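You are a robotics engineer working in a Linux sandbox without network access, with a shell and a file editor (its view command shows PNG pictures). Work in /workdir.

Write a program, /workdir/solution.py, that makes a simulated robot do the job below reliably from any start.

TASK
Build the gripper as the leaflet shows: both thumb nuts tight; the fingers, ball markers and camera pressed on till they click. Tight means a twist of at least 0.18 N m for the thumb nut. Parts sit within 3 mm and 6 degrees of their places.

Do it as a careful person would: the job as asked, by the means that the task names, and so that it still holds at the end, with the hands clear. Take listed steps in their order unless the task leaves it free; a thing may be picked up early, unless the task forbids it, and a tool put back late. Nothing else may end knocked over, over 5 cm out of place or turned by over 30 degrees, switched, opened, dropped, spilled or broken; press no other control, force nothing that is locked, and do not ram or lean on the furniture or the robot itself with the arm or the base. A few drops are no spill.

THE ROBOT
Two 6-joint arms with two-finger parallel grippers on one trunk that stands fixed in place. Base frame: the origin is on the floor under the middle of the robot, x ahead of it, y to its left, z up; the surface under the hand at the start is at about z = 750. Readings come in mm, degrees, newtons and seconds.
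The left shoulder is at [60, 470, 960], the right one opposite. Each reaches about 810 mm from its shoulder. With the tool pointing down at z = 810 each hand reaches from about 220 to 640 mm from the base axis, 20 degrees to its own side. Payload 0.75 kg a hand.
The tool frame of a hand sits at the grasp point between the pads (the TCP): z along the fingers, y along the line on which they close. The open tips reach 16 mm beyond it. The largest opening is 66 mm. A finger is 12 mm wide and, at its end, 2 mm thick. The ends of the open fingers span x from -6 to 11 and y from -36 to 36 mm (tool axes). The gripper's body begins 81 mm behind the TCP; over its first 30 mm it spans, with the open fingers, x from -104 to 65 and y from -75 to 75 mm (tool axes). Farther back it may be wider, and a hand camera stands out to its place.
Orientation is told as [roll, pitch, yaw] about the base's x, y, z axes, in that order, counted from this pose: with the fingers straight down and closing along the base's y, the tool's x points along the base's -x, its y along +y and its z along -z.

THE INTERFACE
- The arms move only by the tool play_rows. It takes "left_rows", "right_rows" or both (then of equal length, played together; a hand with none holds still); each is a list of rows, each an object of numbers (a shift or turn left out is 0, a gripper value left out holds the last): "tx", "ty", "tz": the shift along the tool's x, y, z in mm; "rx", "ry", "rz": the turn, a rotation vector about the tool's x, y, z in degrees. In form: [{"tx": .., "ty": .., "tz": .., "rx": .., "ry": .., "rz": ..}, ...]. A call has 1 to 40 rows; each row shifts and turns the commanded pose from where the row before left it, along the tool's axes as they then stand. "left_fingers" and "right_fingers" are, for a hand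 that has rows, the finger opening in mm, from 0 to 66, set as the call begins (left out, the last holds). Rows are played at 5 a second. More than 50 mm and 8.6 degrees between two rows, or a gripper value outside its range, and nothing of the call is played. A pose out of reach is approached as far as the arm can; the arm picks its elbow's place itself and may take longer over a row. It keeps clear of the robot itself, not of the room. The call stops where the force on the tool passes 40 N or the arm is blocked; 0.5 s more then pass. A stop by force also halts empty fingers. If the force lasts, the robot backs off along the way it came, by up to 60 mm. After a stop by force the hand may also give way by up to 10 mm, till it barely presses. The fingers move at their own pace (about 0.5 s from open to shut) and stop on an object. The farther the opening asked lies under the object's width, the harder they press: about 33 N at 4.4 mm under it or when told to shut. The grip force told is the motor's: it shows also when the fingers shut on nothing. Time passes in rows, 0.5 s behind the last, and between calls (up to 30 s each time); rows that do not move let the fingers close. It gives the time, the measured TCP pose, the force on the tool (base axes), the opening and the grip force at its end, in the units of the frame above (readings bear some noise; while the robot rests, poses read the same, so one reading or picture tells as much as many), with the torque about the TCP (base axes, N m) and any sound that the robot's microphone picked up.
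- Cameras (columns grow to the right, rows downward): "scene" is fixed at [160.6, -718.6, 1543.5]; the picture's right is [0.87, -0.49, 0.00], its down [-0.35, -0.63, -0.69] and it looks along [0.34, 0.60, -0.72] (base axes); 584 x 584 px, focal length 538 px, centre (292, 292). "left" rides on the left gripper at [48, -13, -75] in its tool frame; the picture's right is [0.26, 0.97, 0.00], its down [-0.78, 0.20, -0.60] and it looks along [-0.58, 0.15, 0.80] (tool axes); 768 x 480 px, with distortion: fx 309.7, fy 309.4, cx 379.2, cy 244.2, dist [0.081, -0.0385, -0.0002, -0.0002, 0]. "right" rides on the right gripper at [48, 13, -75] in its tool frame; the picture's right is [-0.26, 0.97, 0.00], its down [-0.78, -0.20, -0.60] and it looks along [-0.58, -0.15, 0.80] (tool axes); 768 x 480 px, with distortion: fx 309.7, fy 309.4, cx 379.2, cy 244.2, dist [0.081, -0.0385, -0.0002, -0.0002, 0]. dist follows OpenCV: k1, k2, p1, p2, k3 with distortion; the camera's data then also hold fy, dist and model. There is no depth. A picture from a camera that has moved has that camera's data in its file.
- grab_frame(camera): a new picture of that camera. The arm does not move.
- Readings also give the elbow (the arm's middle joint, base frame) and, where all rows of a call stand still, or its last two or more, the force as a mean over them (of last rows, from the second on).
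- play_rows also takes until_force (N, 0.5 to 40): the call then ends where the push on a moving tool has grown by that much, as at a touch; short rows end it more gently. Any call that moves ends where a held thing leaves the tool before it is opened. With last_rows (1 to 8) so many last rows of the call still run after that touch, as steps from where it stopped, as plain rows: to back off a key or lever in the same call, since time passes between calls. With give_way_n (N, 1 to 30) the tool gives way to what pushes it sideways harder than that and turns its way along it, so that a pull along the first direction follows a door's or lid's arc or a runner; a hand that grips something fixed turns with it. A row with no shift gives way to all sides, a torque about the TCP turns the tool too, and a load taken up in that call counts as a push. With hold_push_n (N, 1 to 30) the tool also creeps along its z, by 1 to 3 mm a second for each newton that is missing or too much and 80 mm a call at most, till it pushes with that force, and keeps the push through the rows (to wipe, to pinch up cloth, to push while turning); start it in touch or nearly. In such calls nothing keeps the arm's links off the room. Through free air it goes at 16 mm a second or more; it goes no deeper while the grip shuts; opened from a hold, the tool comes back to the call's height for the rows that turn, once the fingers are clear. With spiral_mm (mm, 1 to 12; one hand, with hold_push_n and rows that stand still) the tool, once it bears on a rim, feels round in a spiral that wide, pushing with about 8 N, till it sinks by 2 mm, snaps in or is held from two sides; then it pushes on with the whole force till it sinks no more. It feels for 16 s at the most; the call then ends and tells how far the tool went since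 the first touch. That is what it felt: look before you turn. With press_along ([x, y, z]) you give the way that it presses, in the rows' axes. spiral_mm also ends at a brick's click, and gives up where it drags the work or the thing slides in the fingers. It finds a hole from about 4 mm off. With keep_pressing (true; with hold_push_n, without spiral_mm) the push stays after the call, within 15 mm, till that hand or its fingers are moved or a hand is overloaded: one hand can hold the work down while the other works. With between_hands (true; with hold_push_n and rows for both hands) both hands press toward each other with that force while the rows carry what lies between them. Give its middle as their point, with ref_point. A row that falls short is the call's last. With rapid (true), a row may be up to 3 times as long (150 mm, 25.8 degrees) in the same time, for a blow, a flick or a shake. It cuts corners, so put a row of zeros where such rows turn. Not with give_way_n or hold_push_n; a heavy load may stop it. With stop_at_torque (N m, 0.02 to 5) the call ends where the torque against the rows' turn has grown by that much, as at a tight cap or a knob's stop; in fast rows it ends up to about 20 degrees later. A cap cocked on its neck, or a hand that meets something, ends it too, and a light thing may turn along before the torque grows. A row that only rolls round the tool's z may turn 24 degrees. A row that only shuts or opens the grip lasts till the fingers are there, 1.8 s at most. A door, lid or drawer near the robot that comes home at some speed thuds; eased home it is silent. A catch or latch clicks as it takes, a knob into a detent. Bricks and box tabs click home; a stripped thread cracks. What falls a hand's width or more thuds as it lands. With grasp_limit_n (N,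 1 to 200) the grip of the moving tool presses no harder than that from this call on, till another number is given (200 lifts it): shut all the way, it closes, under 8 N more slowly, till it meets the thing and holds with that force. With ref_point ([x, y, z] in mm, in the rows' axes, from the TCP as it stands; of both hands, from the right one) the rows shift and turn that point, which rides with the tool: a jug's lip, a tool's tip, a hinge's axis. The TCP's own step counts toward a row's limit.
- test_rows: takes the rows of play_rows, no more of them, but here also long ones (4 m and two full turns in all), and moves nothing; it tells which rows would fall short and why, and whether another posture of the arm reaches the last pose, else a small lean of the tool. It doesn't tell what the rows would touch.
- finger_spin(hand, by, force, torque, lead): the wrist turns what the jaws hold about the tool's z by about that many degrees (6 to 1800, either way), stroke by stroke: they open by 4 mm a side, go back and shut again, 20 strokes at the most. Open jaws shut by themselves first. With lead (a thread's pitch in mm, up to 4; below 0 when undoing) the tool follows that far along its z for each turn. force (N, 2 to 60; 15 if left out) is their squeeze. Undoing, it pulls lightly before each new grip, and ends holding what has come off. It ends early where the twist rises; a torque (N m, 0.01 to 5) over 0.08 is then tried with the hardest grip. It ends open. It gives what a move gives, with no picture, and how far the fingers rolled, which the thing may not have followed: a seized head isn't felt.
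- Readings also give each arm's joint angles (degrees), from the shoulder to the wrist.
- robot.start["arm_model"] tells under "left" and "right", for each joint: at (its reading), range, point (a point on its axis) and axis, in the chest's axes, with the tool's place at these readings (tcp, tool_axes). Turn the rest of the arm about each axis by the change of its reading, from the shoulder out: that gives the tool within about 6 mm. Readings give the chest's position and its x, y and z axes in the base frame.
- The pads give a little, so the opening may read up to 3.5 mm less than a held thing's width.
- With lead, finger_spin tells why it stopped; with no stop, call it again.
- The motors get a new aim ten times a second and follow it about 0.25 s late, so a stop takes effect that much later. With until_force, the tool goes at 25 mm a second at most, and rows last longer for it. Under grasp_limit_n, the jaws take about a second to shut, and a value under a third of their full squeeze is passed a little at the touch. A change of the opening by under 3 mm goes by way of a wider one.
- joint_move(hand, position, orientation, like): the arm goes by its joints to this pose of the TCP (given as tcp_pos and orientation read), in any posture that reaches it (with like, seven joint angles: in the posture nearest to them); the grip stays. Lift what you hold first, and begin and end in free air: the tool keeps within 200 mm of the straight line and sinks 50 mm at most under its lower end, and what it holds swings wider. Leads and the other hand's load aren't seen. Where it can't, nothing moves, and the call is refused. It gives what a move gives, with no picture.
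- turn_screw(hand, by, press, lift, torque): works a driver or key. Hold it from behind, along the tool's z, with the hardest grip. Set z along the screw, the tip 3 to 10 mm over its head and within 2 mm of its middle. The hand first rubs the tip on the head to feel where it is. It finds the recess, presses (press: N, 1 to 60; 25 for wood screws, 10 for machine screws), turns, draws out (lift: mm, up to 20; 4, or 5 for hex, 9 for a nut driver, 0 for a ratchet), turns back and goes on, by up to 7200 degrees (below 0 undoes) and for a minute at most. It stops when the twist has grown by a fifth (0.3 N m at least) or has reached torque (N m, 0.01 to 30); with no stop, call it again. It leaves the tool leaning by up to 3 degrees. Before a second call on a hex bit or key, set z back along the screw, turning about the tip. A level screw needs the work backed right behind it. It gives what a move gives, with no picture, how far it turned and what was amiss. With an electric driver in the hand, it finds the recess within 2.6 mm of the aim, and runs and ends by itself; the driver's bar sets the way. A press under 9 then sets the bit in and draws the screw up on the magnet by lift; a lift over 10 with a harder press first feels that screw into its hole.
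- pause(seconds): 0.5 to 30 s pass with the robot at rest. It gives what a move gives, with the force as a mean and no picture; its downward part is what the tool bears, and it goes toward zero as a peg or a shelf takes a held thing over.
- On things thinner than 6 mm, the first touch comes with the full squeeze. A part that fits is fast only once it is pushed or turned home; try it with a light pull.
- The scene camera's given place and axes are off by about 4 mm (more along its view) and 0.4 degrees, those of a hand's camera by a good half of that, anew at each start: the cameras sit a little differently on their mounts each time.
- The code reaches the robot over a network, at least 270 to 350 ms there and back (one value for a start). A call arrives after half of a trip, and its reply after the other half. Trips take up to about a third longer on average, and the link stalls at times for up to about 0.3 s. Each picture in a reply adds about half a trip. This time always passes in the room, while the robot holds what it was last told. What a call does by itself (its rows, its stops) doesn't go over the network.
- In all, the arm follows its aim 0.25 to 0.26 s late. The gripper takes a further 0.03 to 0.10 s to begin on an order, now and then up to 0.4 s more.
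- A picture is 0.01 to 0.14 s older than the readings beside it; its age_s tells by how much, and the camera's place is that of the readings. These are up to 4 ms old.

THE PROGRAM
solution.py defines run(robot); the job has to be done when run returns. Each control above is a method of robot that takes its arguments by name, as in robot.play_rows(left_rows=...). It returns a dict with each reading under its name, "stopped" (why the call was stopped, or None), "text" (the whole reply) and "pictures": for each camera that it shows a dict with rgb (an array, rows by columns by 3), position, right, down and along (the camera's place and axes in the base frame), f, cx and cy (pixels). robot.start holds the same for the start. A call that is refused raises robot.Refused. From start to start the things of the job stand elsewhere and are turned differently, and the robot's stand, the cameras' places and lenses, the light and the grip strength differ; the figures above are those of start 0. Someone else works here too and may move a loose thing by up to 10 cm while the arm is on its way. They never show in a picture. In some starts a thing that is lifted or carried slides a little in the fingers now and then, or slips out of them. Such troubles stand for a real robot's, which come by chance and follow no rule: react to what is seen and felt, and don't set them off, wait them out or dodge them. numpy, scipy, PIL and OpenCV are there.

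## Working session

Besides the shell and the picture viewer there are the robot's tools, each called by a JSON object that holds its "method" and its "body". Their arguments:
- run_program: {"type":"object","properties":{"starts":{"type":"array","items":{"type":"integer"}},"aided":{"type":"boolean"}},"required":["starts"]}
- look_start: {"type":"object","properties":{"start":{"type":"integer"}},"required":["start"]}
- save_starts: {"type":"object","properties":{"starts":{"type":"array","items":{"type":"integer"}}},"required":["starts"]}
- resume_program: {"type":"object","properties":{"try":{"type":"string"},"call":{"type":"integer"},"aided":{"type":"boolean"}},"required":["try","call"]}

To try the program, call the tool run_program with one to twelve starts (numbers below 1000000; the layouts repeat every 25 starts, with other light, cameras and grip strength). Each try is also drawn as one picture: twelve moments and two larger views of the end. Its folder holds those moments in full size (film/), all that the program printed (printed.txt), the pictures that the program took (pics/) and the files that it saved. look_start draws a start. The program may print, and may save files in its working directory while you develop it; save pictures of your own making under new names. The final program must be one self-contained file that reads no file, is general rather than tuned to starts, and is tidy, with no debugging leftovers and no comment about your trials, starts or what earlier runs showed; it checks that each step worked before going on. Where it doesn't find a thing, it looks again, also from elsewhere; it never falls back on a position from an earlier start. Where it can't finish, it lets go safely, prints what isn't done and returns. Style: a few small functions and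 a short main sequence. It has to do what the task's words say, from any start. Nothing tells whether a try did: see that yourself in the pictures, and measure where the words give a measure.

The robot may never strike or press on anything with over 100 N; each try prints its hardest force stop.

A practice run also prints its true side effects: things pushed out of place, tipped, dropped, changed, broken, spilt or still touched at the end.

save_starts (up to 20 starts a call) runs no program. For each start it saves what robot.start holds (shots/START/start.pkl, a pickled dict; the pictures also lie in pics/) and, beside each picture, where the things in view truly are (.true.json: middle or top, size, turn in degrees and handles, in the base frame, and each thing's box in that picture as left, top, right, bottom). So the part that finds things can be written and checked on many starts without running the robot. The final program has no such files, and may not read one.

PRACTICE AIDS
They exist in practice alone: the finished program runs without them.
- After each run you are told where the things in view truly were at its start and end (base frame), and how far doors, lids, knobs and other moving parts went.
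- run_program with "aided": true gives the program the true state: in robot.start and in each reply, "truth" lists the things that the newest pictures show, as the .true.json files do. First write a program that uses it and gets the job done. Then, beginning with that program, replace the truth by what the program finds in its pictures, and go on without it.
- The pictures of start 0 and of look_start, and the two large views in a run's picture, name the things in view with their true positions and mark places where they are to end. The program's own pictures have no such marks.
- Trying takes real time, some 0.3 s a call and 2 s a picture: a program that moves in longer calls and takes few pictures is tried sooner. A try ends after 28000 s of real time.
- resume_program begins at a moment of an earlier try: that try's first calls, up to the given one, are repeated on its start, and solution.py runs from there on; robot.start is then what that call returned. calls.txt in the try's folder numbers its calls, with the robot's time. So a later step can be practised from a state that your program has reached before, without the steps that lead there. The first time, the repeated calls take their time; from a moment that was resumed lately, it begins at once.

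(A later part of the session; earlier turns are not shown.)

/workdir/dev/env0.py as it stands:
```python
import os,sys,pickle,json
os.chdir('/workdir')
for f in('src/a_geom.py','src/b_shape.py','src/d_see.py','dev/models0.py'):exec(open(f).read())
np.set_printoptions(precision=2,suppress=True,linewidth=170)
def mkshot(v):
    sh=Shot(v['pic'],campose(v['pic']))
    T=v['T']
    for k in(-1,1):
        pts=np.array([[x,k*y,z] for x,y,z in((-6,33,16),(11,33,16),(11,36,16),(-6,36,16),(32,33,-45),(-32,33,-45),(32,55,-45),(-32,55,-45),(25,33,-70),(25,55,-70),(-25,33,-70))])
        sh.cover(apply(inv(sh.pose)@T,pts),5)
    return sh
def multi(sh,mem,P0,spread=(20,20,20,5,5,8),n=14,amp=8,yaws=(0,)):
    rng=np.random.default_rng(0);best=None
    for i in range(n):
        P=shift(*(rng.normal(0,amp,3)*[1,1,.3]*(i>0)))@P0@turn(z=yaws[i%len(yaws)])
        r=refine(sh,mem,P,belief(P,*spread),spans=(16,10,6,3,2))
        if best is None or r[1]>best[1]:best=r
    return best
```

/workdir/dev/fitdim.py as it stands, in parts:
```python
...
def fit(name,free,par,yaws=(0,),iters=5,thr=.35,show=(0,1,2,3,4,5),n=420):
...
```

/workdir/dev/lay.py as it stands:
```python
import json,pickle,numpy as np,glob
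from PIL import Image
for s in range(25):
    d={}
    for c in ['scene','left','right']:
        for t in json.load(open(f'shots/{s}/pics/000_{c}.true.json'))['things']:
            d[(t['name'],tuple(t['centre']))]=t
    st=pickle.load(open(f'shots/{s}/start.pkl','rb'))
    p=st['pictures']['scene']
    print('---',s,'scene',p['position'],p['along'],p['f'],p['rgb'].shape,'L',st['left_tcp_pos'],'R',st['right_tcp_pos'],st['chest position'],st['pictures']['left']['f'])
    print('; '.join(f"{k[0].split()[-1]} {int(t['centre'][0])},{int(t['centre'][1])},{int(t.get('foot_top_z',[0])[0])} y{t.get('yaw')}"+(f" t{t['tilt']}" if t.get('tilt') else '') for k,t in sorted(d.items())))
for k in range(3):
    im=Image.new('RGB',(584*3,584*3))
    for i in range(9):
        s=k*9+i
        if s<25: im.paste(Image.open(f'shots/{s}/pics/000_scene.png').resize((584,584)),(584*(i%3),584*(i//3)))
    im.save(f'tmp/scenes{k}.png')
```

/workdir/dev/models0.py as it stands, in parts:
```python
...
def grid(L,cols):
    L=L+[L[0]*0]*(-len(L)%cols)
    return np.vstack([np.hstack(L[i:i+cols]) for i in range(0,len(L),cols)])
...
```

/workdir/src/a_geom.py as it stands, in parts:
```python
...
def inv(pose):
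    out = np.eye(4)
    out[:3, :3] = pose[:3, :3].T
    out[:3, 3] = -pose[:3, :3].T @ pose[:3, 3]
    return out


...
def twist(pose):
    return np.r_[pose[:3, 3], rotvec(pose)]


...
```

View /workdir/tmp/l1.png

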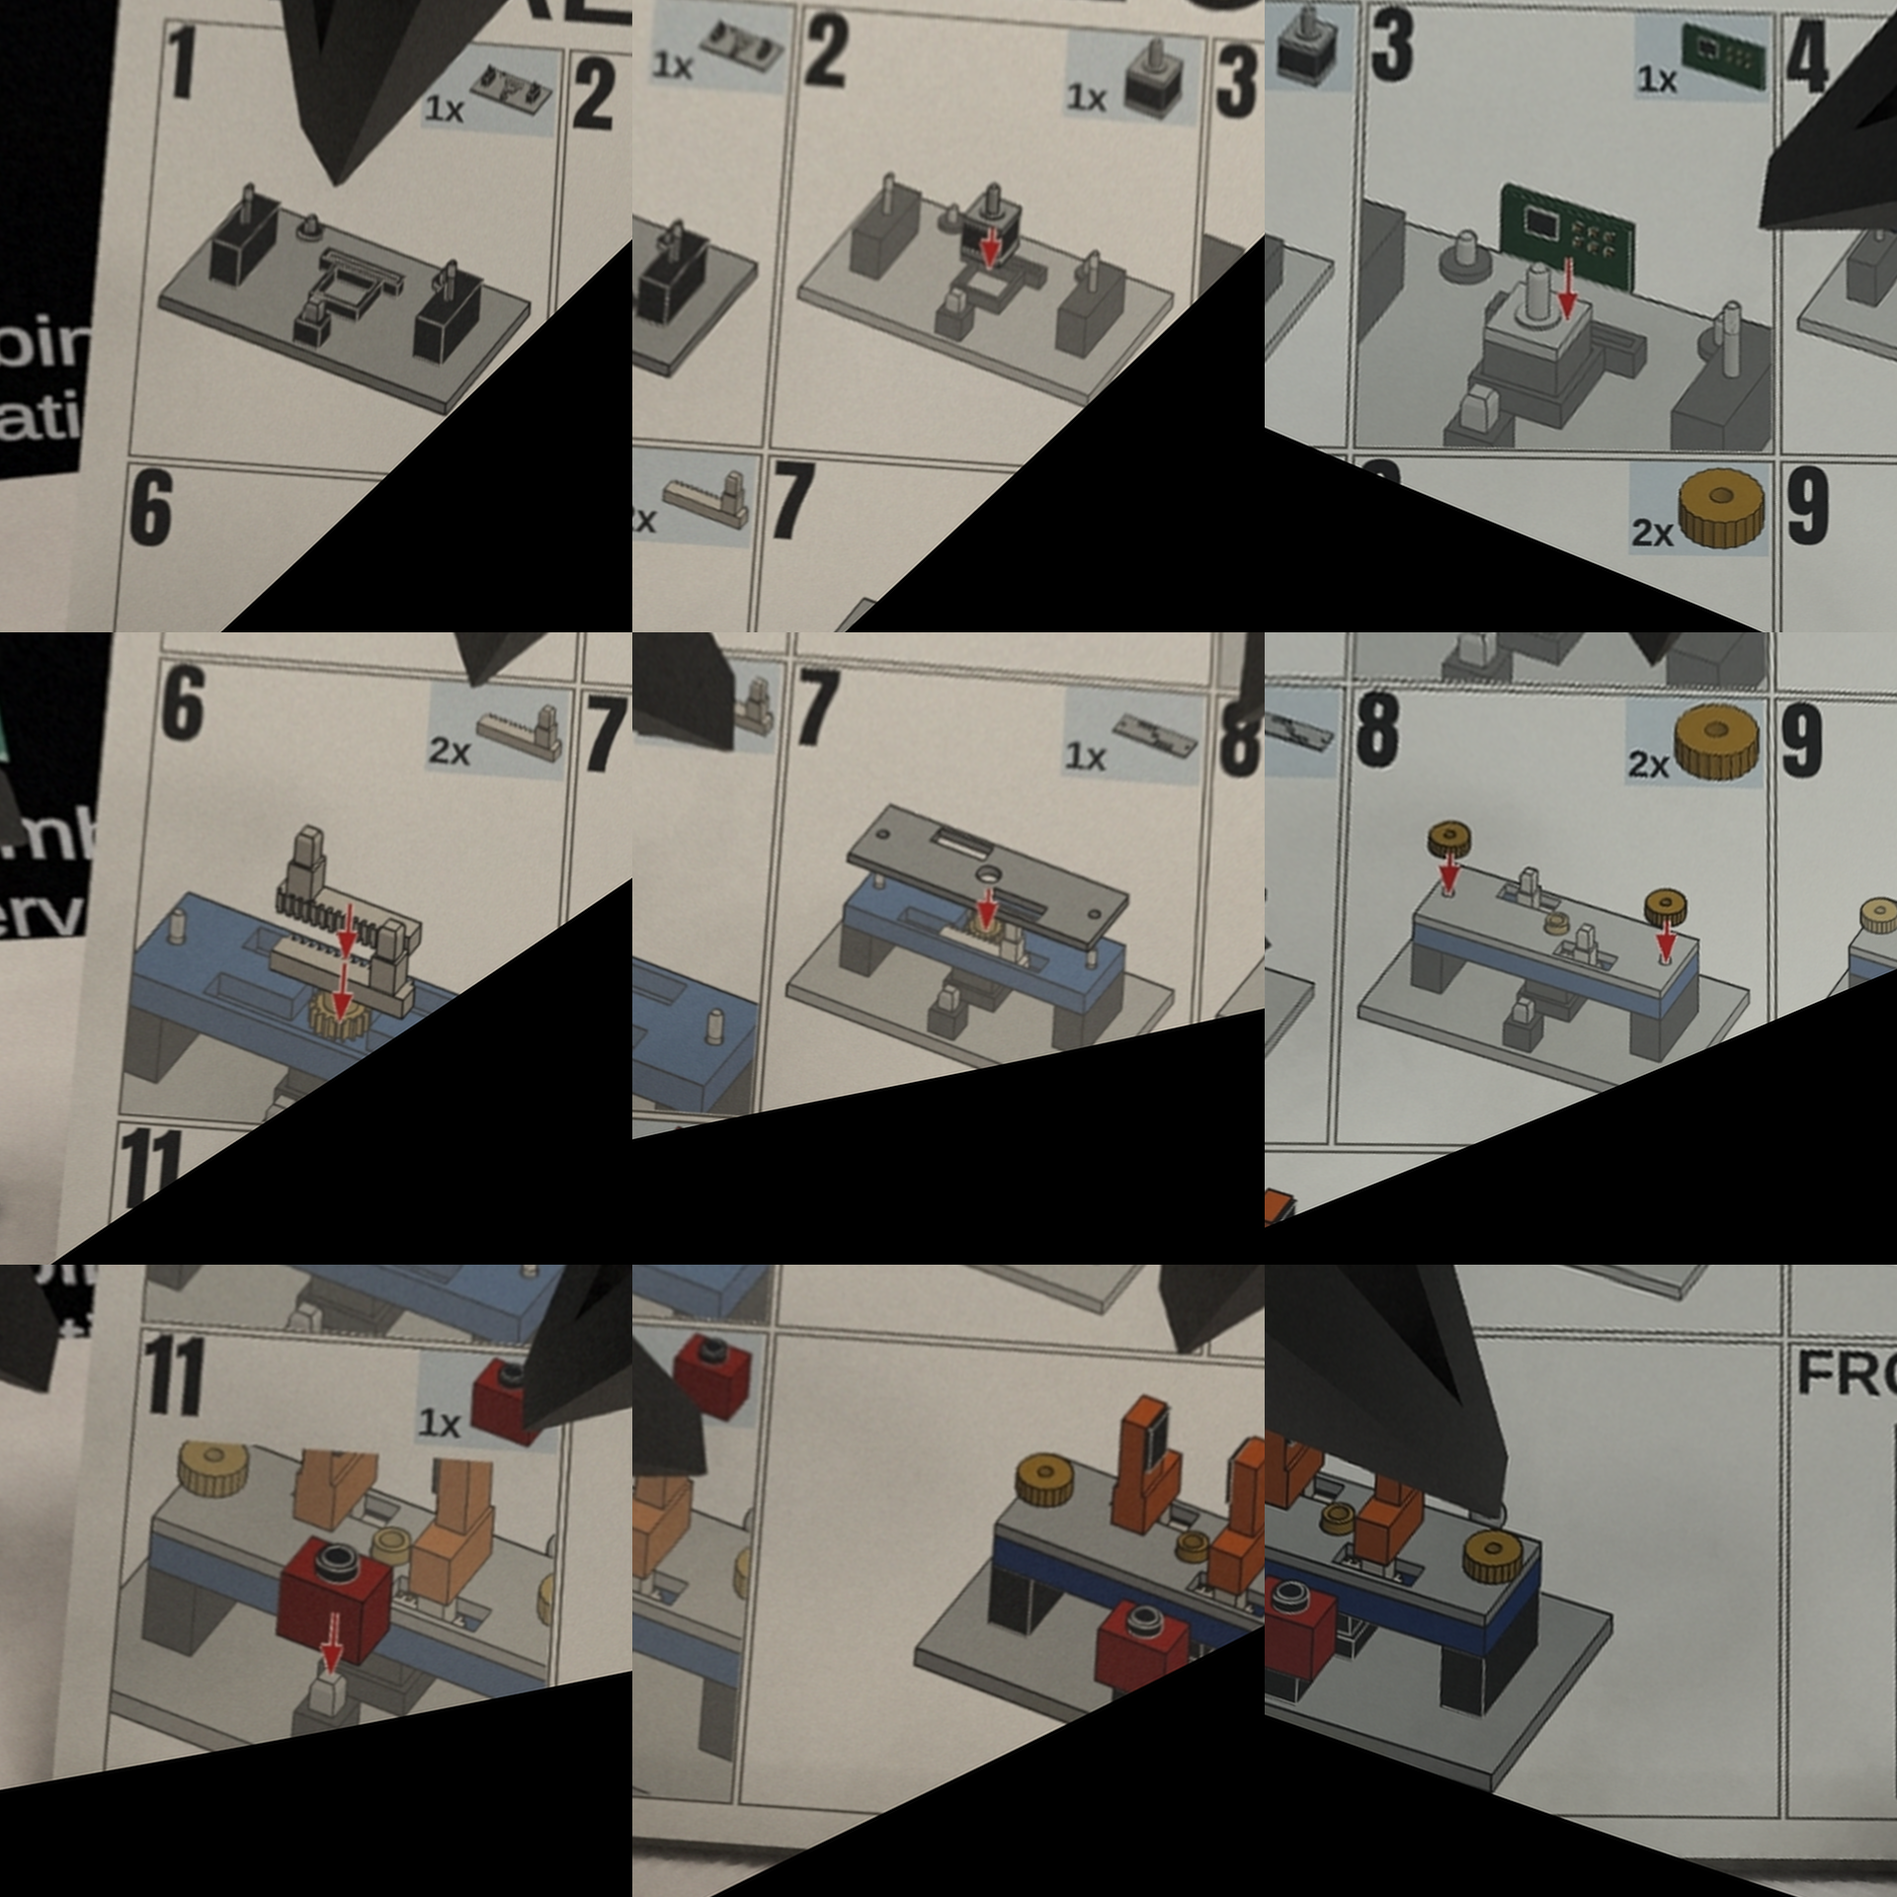

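View /workdir/start0/pics/000_scene.png

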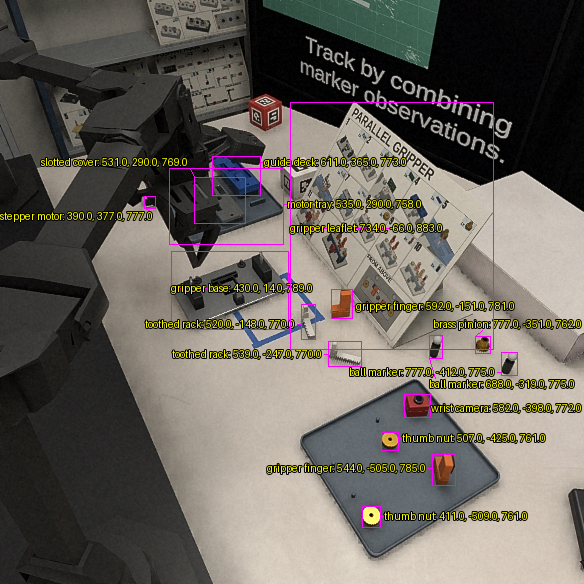

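```bash
cd /workdir; python3 dev/lay.py | head -60; cat shots/0/pics/000_scene.true.json | head -c 1800
```

```text
--- 0 scene [ 160.6 -718.6 1543.5] [ 0.3412  0.6043 -0.72  ] 538.1 (584, 584, 3) L [348.9, 48.5, 964.8] R [306.4, -176.6, 1078.5] [-0.0, 0.1, 960.0] 309.7
marker 688,-319,750 y129.0; marker 777,-412,750 y-70.0; pinion 777,-351,750 y60.0; base 430,14,750 y0.0; finger 544,-505,754 y149.0; finger 592,-151,750 y-113.0; leaflet 734,-66,750 y-93.0; deck 611,365,760 y-91.0 t3; tray 535,290,750 y-90.0; cover 531,290,766 y-90.0; motor 390,377,750 y71.0; nut 411,-509,754 y99.0; nut 507,-425,754 y74.0; rack 520,-148,750 y74.0; rack 539,-247,750 y132.0; camera 582,-398,754 y155.0
--- 1 scene [-186.  -911.4 1361.2] [ 0.5953  0.6604 -0.4577] 523.6 (584, 584, 3) L [326.4, 135.2, 998.5] R [298.4, -742.4, 1017.0] [0.2, 0.0, 959.9] 309.7
marker 393,-215,750 y-74.0; marker 549,-188,750 y-127.0; pinion 708,-270,750 y105.0; board 428,416,754 y-103.0; base 516,4,750 y-85.0; finger 513,-481,750 y-136.0; finger 572,-499,750 y157.0; deck 410,221,750 y-161.0; tray 513,437,750 y-103.0; cover 509,438,766 y-103.0; motor 596,234,750 y11.0; nut 393,-53,750 y-144.0; nut 434,-403,754 y-83.0; rack 577,-288,754 y-113.0; rack 723,-436,750 y124.0; camera 605,-410,754 y130.0
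--- 2 scene [   32.2 -1086.6  1638.9] [ 0.3798  0.7173 -0.5842] 802.3 (584, 584, 3) L [370.5, 653.7, 954.8] R [396.0, -258.6, 1017.6] [0.1, -0.1, 960.0] 309.7
marker 529,-306,754 y21.0; marker 537,-344,754 y-122.0; pinion 494,-173,750 y-86.0; board 457,350,754 y-90.0; base 465,-11,750 y139.0; finger 418,-202,750 y160.0; finger 783,-290,750 y-118.0; deck 629,342,762 y77.0 t3; cover 531,390,766 y-90.0; scale 530,675,750 y-90.0; button 444,620,0 yNone; nut 439,-377,754 y-19.0; nut 445,-478,750 y-151.0; rack 583,-492,750 y76.0; rack 690,-228,749 y105.0 t92; camera 545,-176,750 y98.0
--- 3 scene [ 233.8  169.1 1858. ] [ 0.3148 -0.1659 -0.9346] 546.0 (584, 584, 3) L [284.3, 52.7, 1058.4] R [344.7, -235.6, 1018.7] [0.0, 0.1, 960.0] 309.7
marker 487,-359,754 y136.0; marker 579,-521,750 y58.0; pinion 656,-108,750 y146.0; board 470,375,754 y-124.0; tray 585,-380,750 y-90.0; base 518,-11,750 y94.0; finger 532,-203,750 y-131.0; finger 604,-240,750 y153.0; deck 647,362,761 y-117.0 t3; cover 553,367,766 y-124.0; motor 541,155,750 y17.0; nut 609,-175,750 y159.0; nut 689,-330,754 y-78.0; rack 471,-255,750 y-2.0; rack 628,-351,754 y-9.0; camera 475,-164,750 y-81.0
--- 4 scene [-109.2 -775.5 2346.4] [ 0.3406  0.4754 -0.8112] 802.3 (584, 584, 3) L [340.8, 241.6, 1016.4] R [279.2, -72.4, 1048.6] [0.1, 0.1, 960.2] 309.7
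marker 393,29,750 y-141.0; marker 510,-367,750 y-120.0; pinion 707,-184,750 y-27.0; tray 535,-230,750 y-90.0; base 396,197,750 y131.0; finger 395,-84,750 y170.0; finger 439,-315,754 y77.0; deck 667,530,750 y-2.0 t8; tray 535,490,750 y-102.0; cover 531,491,766 y-102.0; motor 509,363,750 y-58.0; nut 455,-20,750 y-51.0; nut 561,-403,750 y-22.0; rack 532,-55,750 y-21.0; rack 589,52,750 y64.0; camera 540,-207,754 y138.0
--- 5 scene [-135.7 -777.9 1997.4] [ 0.4313  0.451  -0.7814] 752.2 (584, 584, 3) L [280.1, 74.6, 1048.6] R [376.5, -232.7, 1039.3] [-0.0, -0.1, 959.9] 309.7
marker 509,-306,750 y-6.0; marker 580,-148,750 y98.0; pinion 396,-325,750 y137.0; board 441,289,754 y-87.0; tray 535,-430,750 y-90.0; base 342,-31,750 y-76.0; finger 513,-261,750 y-161.0; finger 560,-607,750 y176.0; deck 595,336,766 y-87.0; cover 513,333,766 y-87.0; motor 726,363,750 y17.0; nut 507,-208,750 y-56.0; nut 732,-475,750 y96.0; rack 511,-456,754 y-15.0; rack 706,-405,750 y-164.0; camera 458,-601,750 y-35.0
--- 6 scene [-194.6 -941.9 1696.9] [ 0.5122  0.6224 -0.5918] 761.2 (584, 584, 3) L [332.0, 119.7, 990.1] R [311.5, -166.4, 1054.2] [-0.2, 0.2, 959.8] 309.7
marker 540,-295,754 y-130.0; marker 563,-476,750 y-68.0; pinion 454,-402,754 y27.0; board 441,405,754 y-102.0; tray 535,-330,750 y-90.0; base 423,75,750 y-97.0; finger 447,-478,750 y-52.0; finger 568,-136,750 y-71.0; deck 621,451,766 y-87.0; cover 522,428,766 y-102.0; motor 574,127,750 y-177.0; nut 494,-109,750 y-173.0; nut 549,-531,750 y17.0; rack 421,-85,750 y-122.0; rack 737,-218,750 y40.0; camera 723,-403,750 y159.0
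--- 7 scene [ 153.4 -642.6 1598.1] [ 0.2811  0.6299 -0.724 ] 578.6 (584, 584, 3) L [420.8, 265.2, 1012.7] R [384.4, -160.2, 966.4] [0.2, -0.1, 959.9] 309.7
marker 406,-36,750 y-83.0; marker 556,-352,754 y65.0; pinion 596,-63,750 y104.0; board 451,416,754 y-88.0; tray 535,-280,750 y-90.0; base 508,177,750 y179.0; finger 477,-236,754 y-40.0; finger 583,-427,750 y137.0; deck 383,443,750 y93.0 t15; cover 523,460,766 y-88.0; motor 550,591,750 y-161.0; nut 399,57,750 y176.0; nut 549,-58,750 y-174.0; rack 533,-137,750 y90.0; rack 598,-308,754 y-10.0; camera 684,-267,750 y148.0
--- 8 scene [  48.2  -57.2 2232.6] [ 0.2864 -0.0222 -0.9579] 666.1 (584, 584, 3) L [347.6, 59.0, 985.6] R [392.0, -303.8, 1042.9] [-0.2, -0.0, 960.0] 309.7
marker 723,-468,750 y92.0; marker 761,-408,750 y150.0; pinion 445,-613,750 y-104.0; board 470,273,754 y-76.0; tray 535,-430,750 y-90.0; base 418,-120,750 y-72.0; finger 563,-572,750 y-107.0; finger 594,-301,750 y77.0; deck 612,350,766 y-76.0; cover 532,330,766 y-76.0; motor 490,148,750 y-135.0; nut 405,-306,750 y-14.0; nut 596,-158,750 y159.0; rack 505,-467,754 y141.0; rack 521,-274,750 y-23.0; camera 678,-327,750 y-150.0
--- 9 scene [  38.8  435.1 1662.8] [ 0.4755 -0.4157 -0.7753] 622.5 (584, 584, 3) L [287.5, 27.1, 1051.0] R [355.2, -220.4, 1068.9] [0.1, 0.1, 960.0] 309.7
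marker 391,-371,750 y6.0; marker 476,-493,754 y-59.0; board 435,299,754 y-92.0; tray 535,-430,750 y-90.0; base 461,-59,750 y-176.0; finger 392,-451,750 y164.0; finger 659,-560,750 y-23.0; deck 592,334,766 y-92.0; cover 510,337,766 y-92.0; motor 481,142,750 y-72.0; nut 626,-364,754 y96.0; nut 730,-398,750 y164.0; rack 572,-281,750 y3.0; rack 601,-161,750 y175.0; camera 541,-630,750 y-35.0
--- 10 scene [   73.2 -1315.6  1419.8] [ 0.3044  0.8458 -0.4381] 802.3 (584, 584, 3) L [350.8, 29.8, 964.6] R [335.8, -249.4, 1098.8] [-0.1, 0.0, 960.0] 309.7
marker 462,-431,754 y-16.0; marker 610,-508,754 y-98.0; pinion 480,-182,750 y173.0; board 445,259,754 y-75.0; base 435,51,750 y161.0; finger 482,-495,754 y75.0; finger 554,-191,750 y147.0; deck 585,338,766 y-75.0; tray 510,318,750 y-75.0; cover 506,317,766 y-75.0; motor 595,137,750 y-161.0; nut 447,-381,754 y1.0; nut 497,-249,750 y65.0; rack 442,-570,750 y-25.0; rack 751,-351,750 y-99.0; camera 479,-627,750 y-29.0
--- 11 scene [ 216.8  195.8 1894.4] [ 0.3169 -0.1668 -0.9337] 531.7 (584, 584, 3) L [345.9, 68.1, 991.8] R [372.1, -189.0, 1011.3] [0.1, -0.2, 959.9] 309.7
marker 590,-84,750 y109.0; marker 640,-377,754 y113.0; pinion 612,29,750 y-100.0; board 430,399,754 y-89.0; tray 535,-330,750 y-90.0; base 406,-62,750 y-162.0; finger 283,-393,750 y24.0; finger 485,-308,754 y159.0; deck 603,424,766 y-99.0; cover 503,441,766 y-89.0; motor 627,157,750 y57.0; nut 431,-190,750 y143.0; nut 573,-143,750 y65.0; rack 719,-423,750 y5.0; rack 746,-261,750 y73.0; camera 527,-524,750 y11.0
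--- 12 scene [ -66.9  635.4 1977.7] [ 0.3623 -0.4725 -0.8034] 738.8 (584, 584, 3) L [342.9, 83.2, 966.1] R [357.5, -215.1, 1014.0] [0.1, 0.0, 960.0] 309.7
marker 404,-1,750 y137.0; pinion 496,-240,750 y-127.0; board 436,347,754 y-103.0; tray 535,-380,750 y-90.0; base 535,38,750 y-86.0; finger 401,-181,750 y37.0; finger 677,-289,750 y7.0; deck 597,350,766 y-103.0; tray 521,368,750 y-103.0; cover 517,369,766 y-103.0; motor 431,426,754 y-7.0; nut 462,-469,754 y-145.0; nut 572,-355,754 y39.0; rack 511,-397,754 y21.0; rack 603,-194,750 y13.0; camera 487,-309,754 y-148.0
--- 13 scene [ 129.8 -800.2 1434.7] [ 0.4171  0.6608 -0.624 ] 660.9 (584, 584, 3) L [342.5, 85.8, 1023.4] R [378.5, -258.3, 1074.7] [0.1, -0.1, 960.1] 309.7
marker 589,-525,750 y168.0; marker 716,-235,750 y91.0; pinion 600,-131,750 y-180.0; board 457,350,754 y-90.0; tray 523,-332,750 y-89.0; base 457,39,750 y66.0; finger 393,-180,750 y-90.0; finger 482,-411,754 y-22.0; deck 613,390,766 y-90.0; cover 531,390,766 y-90.0; motor 396,368,750 y107.0; nut 475,-165,750 y155.0; nut 707,-289,750 y92.0; rack 612,-469,750 y-76.0; rack 744,-367,750 y-50.0; camera 466,-493,750 y105.0
--- 14 scene [ -61.2 -157.1 2198.3] [ 0.3472  0.0663 -0.9354] 642.7 (584, 584, 3) L [344.5, 76.5, 1003.7] R [339.7, -314.5, 1031.4] [-0.0, -0.1, 960.2] 309.7
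marker 462,-543,750 y71.0; marker 770,-439,750 y-133.0; pinion 490,-590,750 y112.0; board 458,239,754 y-89.0; tray 522,-416,750 y-91.0; base 432,-43,750 y125.0; finger 564,-412,754 y23.0; finger 738,-518,750 y33.0; deck 427,407,763 y87.0 t2; cover 531,279,766 y-89.0; motor 421,132,750 y-43.0; nut 406,-207,750 y122.0; nut 598,-203,750 y13.0; rack 504,-454,754 y20.0; rack 681,-385,750 y72.0; camera 522,-261,750 y-65.0
--- 15 scene [ 120.5 -702.8 1597. ] [ 0.4866  0.4988 -0.7172] 569.8 (584, 584, 3) L [281.4, 66.9, 1061.7] R [307.8, -173.5, 1074.3] [-0.1, -0.0, 959.9] 309.7
marker 602,-288,754 y76.0; marker 619,-560,750 y28.0; pinion 455,-541,750 y-63.0; base 455,-100,750 y-164.0; finger 540,-550,750 y70.0; finger 763,-242,750 y-106.0; deck 726,446,750 y-168.0 t7; cover 574,383,766 y-90.0; motor 507,399,754 y-60.0; nut 608,-135,750 y-102.0; nut 655,-204,750 y-171.0; rack 478,-420,754 y84.0; rack 792,-444,750 y127.0; camera 597,-222,750 y128.0
--- 16 scene [ -61.3 -768.8 1674.3] [ 0.4632  0.4839 -0.7425] 566.5 (584, 584, 3) L [346.4, 68.3, 999.7] R [262.9, -771.1, 1048.2] [0.1, -0.1, 959.9] 309.7
marker 469,-420,754 y103.0; marker 742,-436,750 y-177.0; pinion 727,-490,750 y168.0; board 421,312,754 y-106.0; base 504,-26,750 y88.0; finger 432,-200,750 y164.0; finger 719,-332,750 y18.0; deck 623,371,760 y69.0 t3; tray 508,328,750 y-106.0; cover 504,329,766 y-106.0; motor 455,127,750 y23.0; nut 604,-456,754 y10.0; nut 767,-311,750 y123.0; rack 543,-270,750 y5.0; rack 587,-209,750 y-109.0; camera 559,-381,754 y-139.0
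--- 17 scene [  72.2 -819.6 2041.1] [ 0.2763  0.4852 -0.8296] 693.0 (584, 584, 3) L [340.9, 92.5, 966.2] R [329.7, -257.2, 1068.9] [-0.1, -0.1, 960.0] 309.7
marker 465,-158,750 y51.0; marker 505,-206,750 y-5.0; pinion 593,-239,750 y26.0; board 507,250,754 y-90.0; base 512,-66,750 y0.0; finger 501,-584,750 y-71.0; finger 600,-469,754 y-136.0; deck 470,436,750 y176.0; tray 585,290,750 y-90.0; cover 581,290,766 y-90.0; motor 507,165,750 y75.0; nut 444,-538,750 y-73.0; nut 647,-417,754 y-175.0; rack 500,-284,750 y173.0; rack 773,-445,750 y-3.0; camera 572,-625,750 y37.0
--- 18 scene [  55.7 -715.6 1627.3] [ 0.4262  0.5225 -0.7385] 555.3 (584, 584, 3) L [337.0, 106.0, 992.8] R [301.9, -184.9, 1090.7] [-0.2, 0.1, 960.0] 309.7
marker 394,-448,750 y160.0; marker 495,-213,750 y-143.0; pinion 588,-614,750 y35.0; board 461,248,754 y-76.0; base 405,-59,750 y-103.0; finger 427,-574,750 y-64.0; finger 513,-381,754 y-87.0; deck 630,306,762 y-77.0 t8; tray 528,305,750 y-76.0; cover 524,304,766 y-76.0; motor 397,111,750 y-17.0; nut 543,-211,750 y-5.0; nut 762,-430,750 y125.0; rack 586,-189,750 y-103.0; rack 705,-357,750 y21.0; camera 508,-484,754 y58.0
--- 19 scene [ 221.1  238.2 1908.3] [ 0.2866 -0.2183 -0.9328] 518.5 (584, 584, 3) L [274.8, 90.8, 1064.5] R [313.2, -164.0, 1053.8] [-0.0, -0.1, 959.9] 309.7
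marker 500,-106,750 y77.0; marker 599,-339,754 y13.0; pinion 498,-219,754 y-25.0; board 491,377,754 y-91.0; tray 585,-280,750 y-90.0; base 499,123,750 y-20.0; finger 468,-442,750 y-22.0; finger 482,-306,754 y21.0; deck 648,413,766 y-91.0; cover 566,415,766 y-91.0; motor 541,569,750 y-3.0; nut 559,-356,754 y19.0; nut 617,-445,750 y-150.0; rack 538,-36,750 y-75.0; rack 648,-299,754 y-72.0; camera 522,-432,750 y23.0
--- 20 scene [  51.8  461.4 1847.5] [ 0.3491 -0.3572 -0.8663] 473.2 (584, 584, 3) L [401.5, 112.7, 965.9] R [313.3, -728.7, 1011.2] [-0.1, -0.1, 959.9] 309.7
marker 395,-123,750 y93.0; marker 748,-214,750 y-40.0; pinion 503,-426,750 y-19.0; board 450,431,754 y-78.0; base 451,37,750 y-59.0; finger 517,-248,754 y72.0; finger 733,-319,750 y-161.0; leaflet 745,62,750 y-89.0; deck 594,503,766 y-78.0; key 695,-750,0 yNone; cover 514,485,766 y-78.0; motor 441,267,750 y-67.0; nut 696,-202,750 y67.0; rack 438,-461,750 y122.0; rack 453,-120,750 y7.0; camera 393,-262,750 y-111.0
--- 21 scene [ 161.1 -166.4 1845.1] [ 0.3655  0.0902 -0.9264] 504.3 (584, 584, 3) L [351.9, 14.7, 964.1] R [401.2, -383.8, 1016.0] [-0.1, -0.0, 960.0] 309.7
marker 374,-295,750 y55.0; marker 477,-305,754 y170.0; pinion 435,-255,750 y-163.0; board 433,306,754 y-88.0; tray 535,-380,750 y-90.0; base 531,-122,750 y90.0; finger 562,-303,754 y-170.0; finger 791,-392,750 y37.0; deck 646,312,750 y-88.0 t19; cover 506,349,766 y-88.0; motor 571,62,750 y144.0; nut 693,-312,750 y-27.0; nut 731,-255,750 y20.0; rack 602,-408,754 y174.0; rack 686,-413,750 y4.0; camera 520,-575,750 y-171.0
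--- 22 scene [  63.7  167.5 2215.8] [ 0.2886 -0.1322 -0.9483] 722.0 (584, 584, 3) L [343.7, 79.5, 1038.9] R [299.8, -188.0, 1089.9] [-0.1, 0.2, 960.0] 309.7
marker 558,-422,754 y151.0; marker 695,-439,750 y152.0; pinion 525,-610,750 y82.0; board 451,284,754 y-78.0; base 416,69,750 y-160.0; finger 642,-393,754 y-172.0; finger 724,-293,750 y-82.0; deck 595,356,766 y-78.0; tray 519,340,750 y-78.0; cover 515,339,766 y-78.0; motor 607,157,750 y-41.0; nut 534,-212,750 y48.0; nut 603,-106,750 y98.0; rack 512,-275,750 y157.0; rack 592,-301,750 y-22.0; camera 415,-218,750 y-70.0
--- 23 scene [ 106.1 -151.  1893.1] [ 0.364   0.1504 -0.9192] 511.0 (584, 584, 3) L [276.4, 86.8, 1058.6] R [311.0, -168.3, 1047.2] [0.1, 0.0, 960.0] 309.7
marker 423,-527,750 y-12.0; marker 567,-99,750 y32.0; pinion 518,-518,750 y-27.0; board 453,399,754 y-90.0; tray 535,-330,750 y-90.0; base 412,133,750 y-27.0; finger 570,-373,754 y69.0; finger 682,-393,750 y140.0; deck 608,441,766 y-90.0; cover 526,440,766 y-90.0; motor 385,361,750 y-46.0; nut 398,-432,750 y44.0; nut 472,-126,750 y-24.0; rack 603,-172,750 y65.0; rack 615,20,750 y-71.0; camera 539,-318,754 y-8.0
--- 24 scene [ 215.   236.8 1833.5] [ 0.3158 -0.2201 -0.9229] 479.4 (584, 584, 3) L [343.0, 84.0, 965.8] R [317.3, -156.0, 1046.6] [0.0, -0.1, 959.9] 309.7
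marker 503,-213,750 y-109.0; marker 580,-353,754 y160.0; pinion 607,31,750 y-104.0; board 457,300,754 y-90.0; base 414,96,750 y-179.0; finger 535,-464,754 y52.0; finger 555,-81,750 y-107.0; deck 666,408,750 y162.0 t7; tray 535,340,750 y-90.0; cover 531,340,766 y-90.0; motor 391,341,750 y-176.0; nut 583,-133,750 y69.0; nut 610,-452,754 y-4.0; rack 411,-190,750 y141.0; rack 510,-160,750 y45.0; camera 635,-310,754 y76.0
{"time_s": 0.0, "things": [{"name": "gripper base", "centre": [430.0, 14.0, 789.0], "size": [210.0, 120.0, 77.0], "yaw": 0.0, "tilt": 0, "foot_top_z": [750.0, 827.0], "box": [171, 251, 288, 329]}, {"name": "stepper motor", "centre": [390.0, 377.0, 777.0], "size": [28.0, 28.0, 54.0], "yaw": 71.0, "tilt": 0, "foot_top_z": [750.0, 804.0], "box": [144, 196, 155, 208]}, {"name": "guide deck", "centre": [611.0, 365.0, 773.0], "size": [170.0, 56.0, 17.0], "yaw": -91.0, "tilt": 3, "foot_top_z": [760.0, 786.0], "box": [212, 156, 260, 195]}, {"name": "brass pinion", "centre": [777.0, -351.0, 762.0], "size": [22.0, 22.0, 24.0], "yaw": 60.0, "tilt": 0, "foot_top_z": [750.0, 774.0], "box": [475, 336, 490, 353]}, {"name": "slotted cover", "centre": [531.0, 290.0, 769.0], "size": [170.0, 56.0, 7.0], "yaw": -90.0, "tilt": 0, "foot_top_z": [766.0, 773.0], "box": [194, 177, 245, 223]}, {"name": "toothed rack", "centre": [539.0, -247.0, 770.0], "size": [60.0, 12.0, 41.0], "yaw": 132.0, "tilt": 0, "foot_top_z": [750.0, 791.0], "box": [328, 341, 361, 366]}, {"name": "toothed rack", "centre": [520.0, -148.0, 770.0], "size": [60.0, 12.0, 41.0], "yaw": 74.0, "tilt": 0, "foot_top_z": [750.0, 791.0], "box": [301, 304, 315, 339]}, {"name": "thumb nut", "centre": [411.0, -509.0, 761.0], "size": [26.0, 26.0, 14.0], "yaw": 99.0, "tilt": 0, "foot_top_z": [754.0, 768.0], "box": [362, 506,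 380, 527]}, {"name": "thumb nut", "centre": [507.0, -425.0, 761.0], "size": [26.0, 26.0, 14.0], "yaw": 74.0, "tilt": 0, "foot_top_z": [754.0, 768.0], "box": [381, 432, 398, 450]}, {"name": "gripper finger", "centre": [592.0, -151.0, 781.0], "size": [16.0, 35.0, 62.0], "yaw": -113.0, "tilt": 0, "foot_top_z": [750.0, 812.0], "box": [331, 289, 352, 318]}, {"name": "gripper finger", "centre": [544.0, -505.0, 785.0], "siz
```

```bash
cd /workdir; cat > dev/fit2.py <<'E'
exec(open('/workdir/dev/fitdim.py').read().split("if __name__")[0])
name=sys.argv[1];fixed=sys.argv[2].split(',');yaws=[float(v) for v in sys.argv[3].split(',')]
par={k:v+.0137 for k,v in PAR[name].items()}
D,ims=fit(name,[k for k in par if k not in fixed],par,yaws=yaws,iters=8,show=range(8),n=400)
print([round(twist(inv(d[3])@d[1])[5]) for d in D])
cv2.imwrite(f'tmp/o_{name}.png',grid(ims,4))
E
(python3 dev/fit2.py deck '' 0 ; python3 dev/fit2.py cover h 0;python3 dev/fit2.py camera H 0; python3 dev/fit2.py marker '' 0;python3 dev/fit2.py nut h 0) > tmp/a.txt 2>&1 &
(python3 dev/fit2.py rack L,gh,y1 0,180 ; python3 dev/fit2.py finger H,w,y1 0,180;python3 dev/fit2.py pinion H 0; python3 dev/fit2.py motor H 0;python3 dev/fit2.py board x 0) > tmp/b.txt 2>&1; wait; cat tmp/a.txt tmp/b.txt
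```

```text
deck match [0.49 0.57 0.5  0.54 0.55 0.57 0.59 0.46 0.46 0.45 0.54 0.5  0.56 0.44 0.52 0.53 0.53 0.47 0.44 0.44 0.45 0.49 0.29 0.57 0.49 0.2  0.45 0.29 0.42 0.44 0.29 0.51 0.47
 0.52]
{'f': (6.2, 0.07), 'rx': (50.14, 0.05), 'ry': (24.35, 0.03), 'ix': (17.29, 0.04), 'iy': (9.04, 0.02), 'ih': (16.88, 0.08), 'hx': (75.07, 0.06), 'hr': (3.74, 0.03), 'cr': (5.23, 0.04)} match 0.75
[-2, -2, -2, -2, -2, -2, -2, -2, -3, -2, -2, -3, -3, -2, -2, -3, -3, 5, 5, 5, 5, 5, 6, 6, 6, 5, 6, 6, 6, 6]
cover match [0.98 0.96 0.7  0.92 0.95 0.86 0.52 0.97 0.91 0.76 0.73 0.94 0.91 0.94 0.9  0.74 0.79 0.94]
{'hx': (74.99, 0.08), 'hr': (3.64, 0.05), 'cr': (7.71, 0.05), 'x0': (8.98, 0.07), 'x1': (46.94, 0.08), 'y0': (10.13, 0.04), 'y1': (24.58, 0.05)} match 0.89
[-1, -1, -1, -1, -1, 0, -3, -2, -1, -1, -1, -2, -1, -1, -2, -1, 0, -1]
camera match [0.71 0.68 0.66 0.64 0.65 0.68 0.58 0.73]
{'x': (16.73, 0.21), 'y': (11.88, 0.17), 'h': (29.61, 0.24), 'r': (1.0, 0.48), 'lr': (7.75, 0.13), 'ir': (5.42, 0.11)} match 0.75
[3, 3, 4, 3, 3, 4, 3, 2]
marker match [0.22 0.72 0.66 0.68 0.14 0.11 0.81 0.78 0.35 0.25 0.31 0.15 0.26 0.2  0.14 0.18]
{'r': (7.63, 0.2), 'h': (28.96, 0.77), 'bz': (41.95, 0.91), 'br': (7.65, 0.19)} match 0.69
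[0, 0, 0, 0, 0, 0]
nut match [0.82 0.66 0.69 0.68 0.8  0.66 0.65 0.75 0.69 0.56 0.64 0.76 0.72 0.14 0.78 0.65 0.65 0.7  0.73 0.61 0.24 0.7  0.75 0.72 0.75 0.72 0.73 0.69 0.69]
{'r': (12.32, 0.16), 'hr': (3.12, 0.05)} match 0.71
[0, 0, 0, 0, 0, 0, 2, 0, 0, 0, 0, 0, -1, 0, 0, 0, 0, 0, 0, 0, 0, 0, 0, 0, 0, 0, 0]
rack match [0.68 0.73 0.49 0.52 0.64 0.65 0.44 0.67 0.72 0.59 0.58 0.61 0.53 0.67 0.6  0.6  0.59 0.58 0.62 0.52 0.61 0.47 0.5  0.54]
Traceback (most recent call last):
  File "/workdir/dev/fit2.py", line 4, in <module>
    D,ims=fit(name,[k for k in par if k not in fixed],par,yaws=yaws,iters=8,show=range(8),n=400)
          ~~~^^^^^^^^^^^^^^^^^^^^^^^^^^^^^^^^^^^^^^^^^^^^^^^^^^^^^^^^^^^^^^^^^^^^^^^^^^^^^^^^^^^
  File "<string>", line 29, in fit
  File "<string>", line 83, in edge_peaks
cv2.error: OpenCV(4.12.0) /io/opencv/modules/imgproc/src/imgwarp.cpp:1703: error: (-215:Assertion failed) !_map1.empty() in function 'remap'

finger match [0.54 0.31 0.31 0.36 0.32 0.43 0.31 0.62 0.36 0.36 0.35 0.53 0.34 0.44 0.33]
{'y0': (-28.54, 0.63), 'h': (19.51, 0.58), 'u0': (-8.23, 0.21), 'u1': (6.76, 0.25), 'v0': (-24.15, 0.56), 'v1': (-4.69, 0.51), 'r': (0.16, 0.48), 'pd': (6.97, 1.5), 'p0': (39.2, 0.88), 'p1': (61.55, 0.51), 'pv': (0.2, 0.26)} match 0.31
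[-3, 1, 1, -2, 4, 3, 3, 2, -3]
pinion match [0.6  0.52 0.66 0.61 0.61 0.65 0.34 0.53 0.52 0.58 0.6  0.58 0.61 0.55 0.7  0.51 0.42 0.56 0.56 0.59 0.64 0.58 0.68]
{'r': (12.06, 0.16), 'h': (9.97, 0.28), 'hr': (6.98, 0.09), 'ir': (4.21, 0.07)} match 0.66
[0, 0, 0, 0, 0, 0, 0, 0, 0, 0, 0, 0, 0, 0, 0, 0, 0, 0, 0, 0, -1, 0]
motor match [0.76 0.77 0.69 0.74 0.81 0.73 0.73 0.66 0.77 0.79 0.71 0.72 0.77 0.64 0.69 0.61]
{'w': (14.08, 0.14), 'h': (29.45, 0.24), 'a': (1.7, 0.3), 'b': (23.78, 0.28), 'r': (2.29, 0.32), 'br': (8.03, 0.11), 'bh': (31.14, 0.27), 'sr': (4.21, 0.08), 'st': (2.97, 0.09)} match 0.78
[-1, -1, -2, -2, -1, -1, 0, -2, 3, 3, 3, 3, 4, 6, 4, 4]
board match [0.64 0.41 0.74 0.48 0.65 0.73 0.73]
{'y': (1.52, 0.05), 'h': (25.26, 0.88)} match 0.62
[-4, -4, -4, -4, -4, -3, -3]
```

```bash
cd /workdir; python3 -c "
import cv2,numpy as np
L=[cv2.imread(f'tmp/o_{n}.png')[:400] for n in ('deck','finger','camera','marker')]
cv2.imwrite('tmp/o.png',np.vstack(L))"
```

```text
(no output)
```

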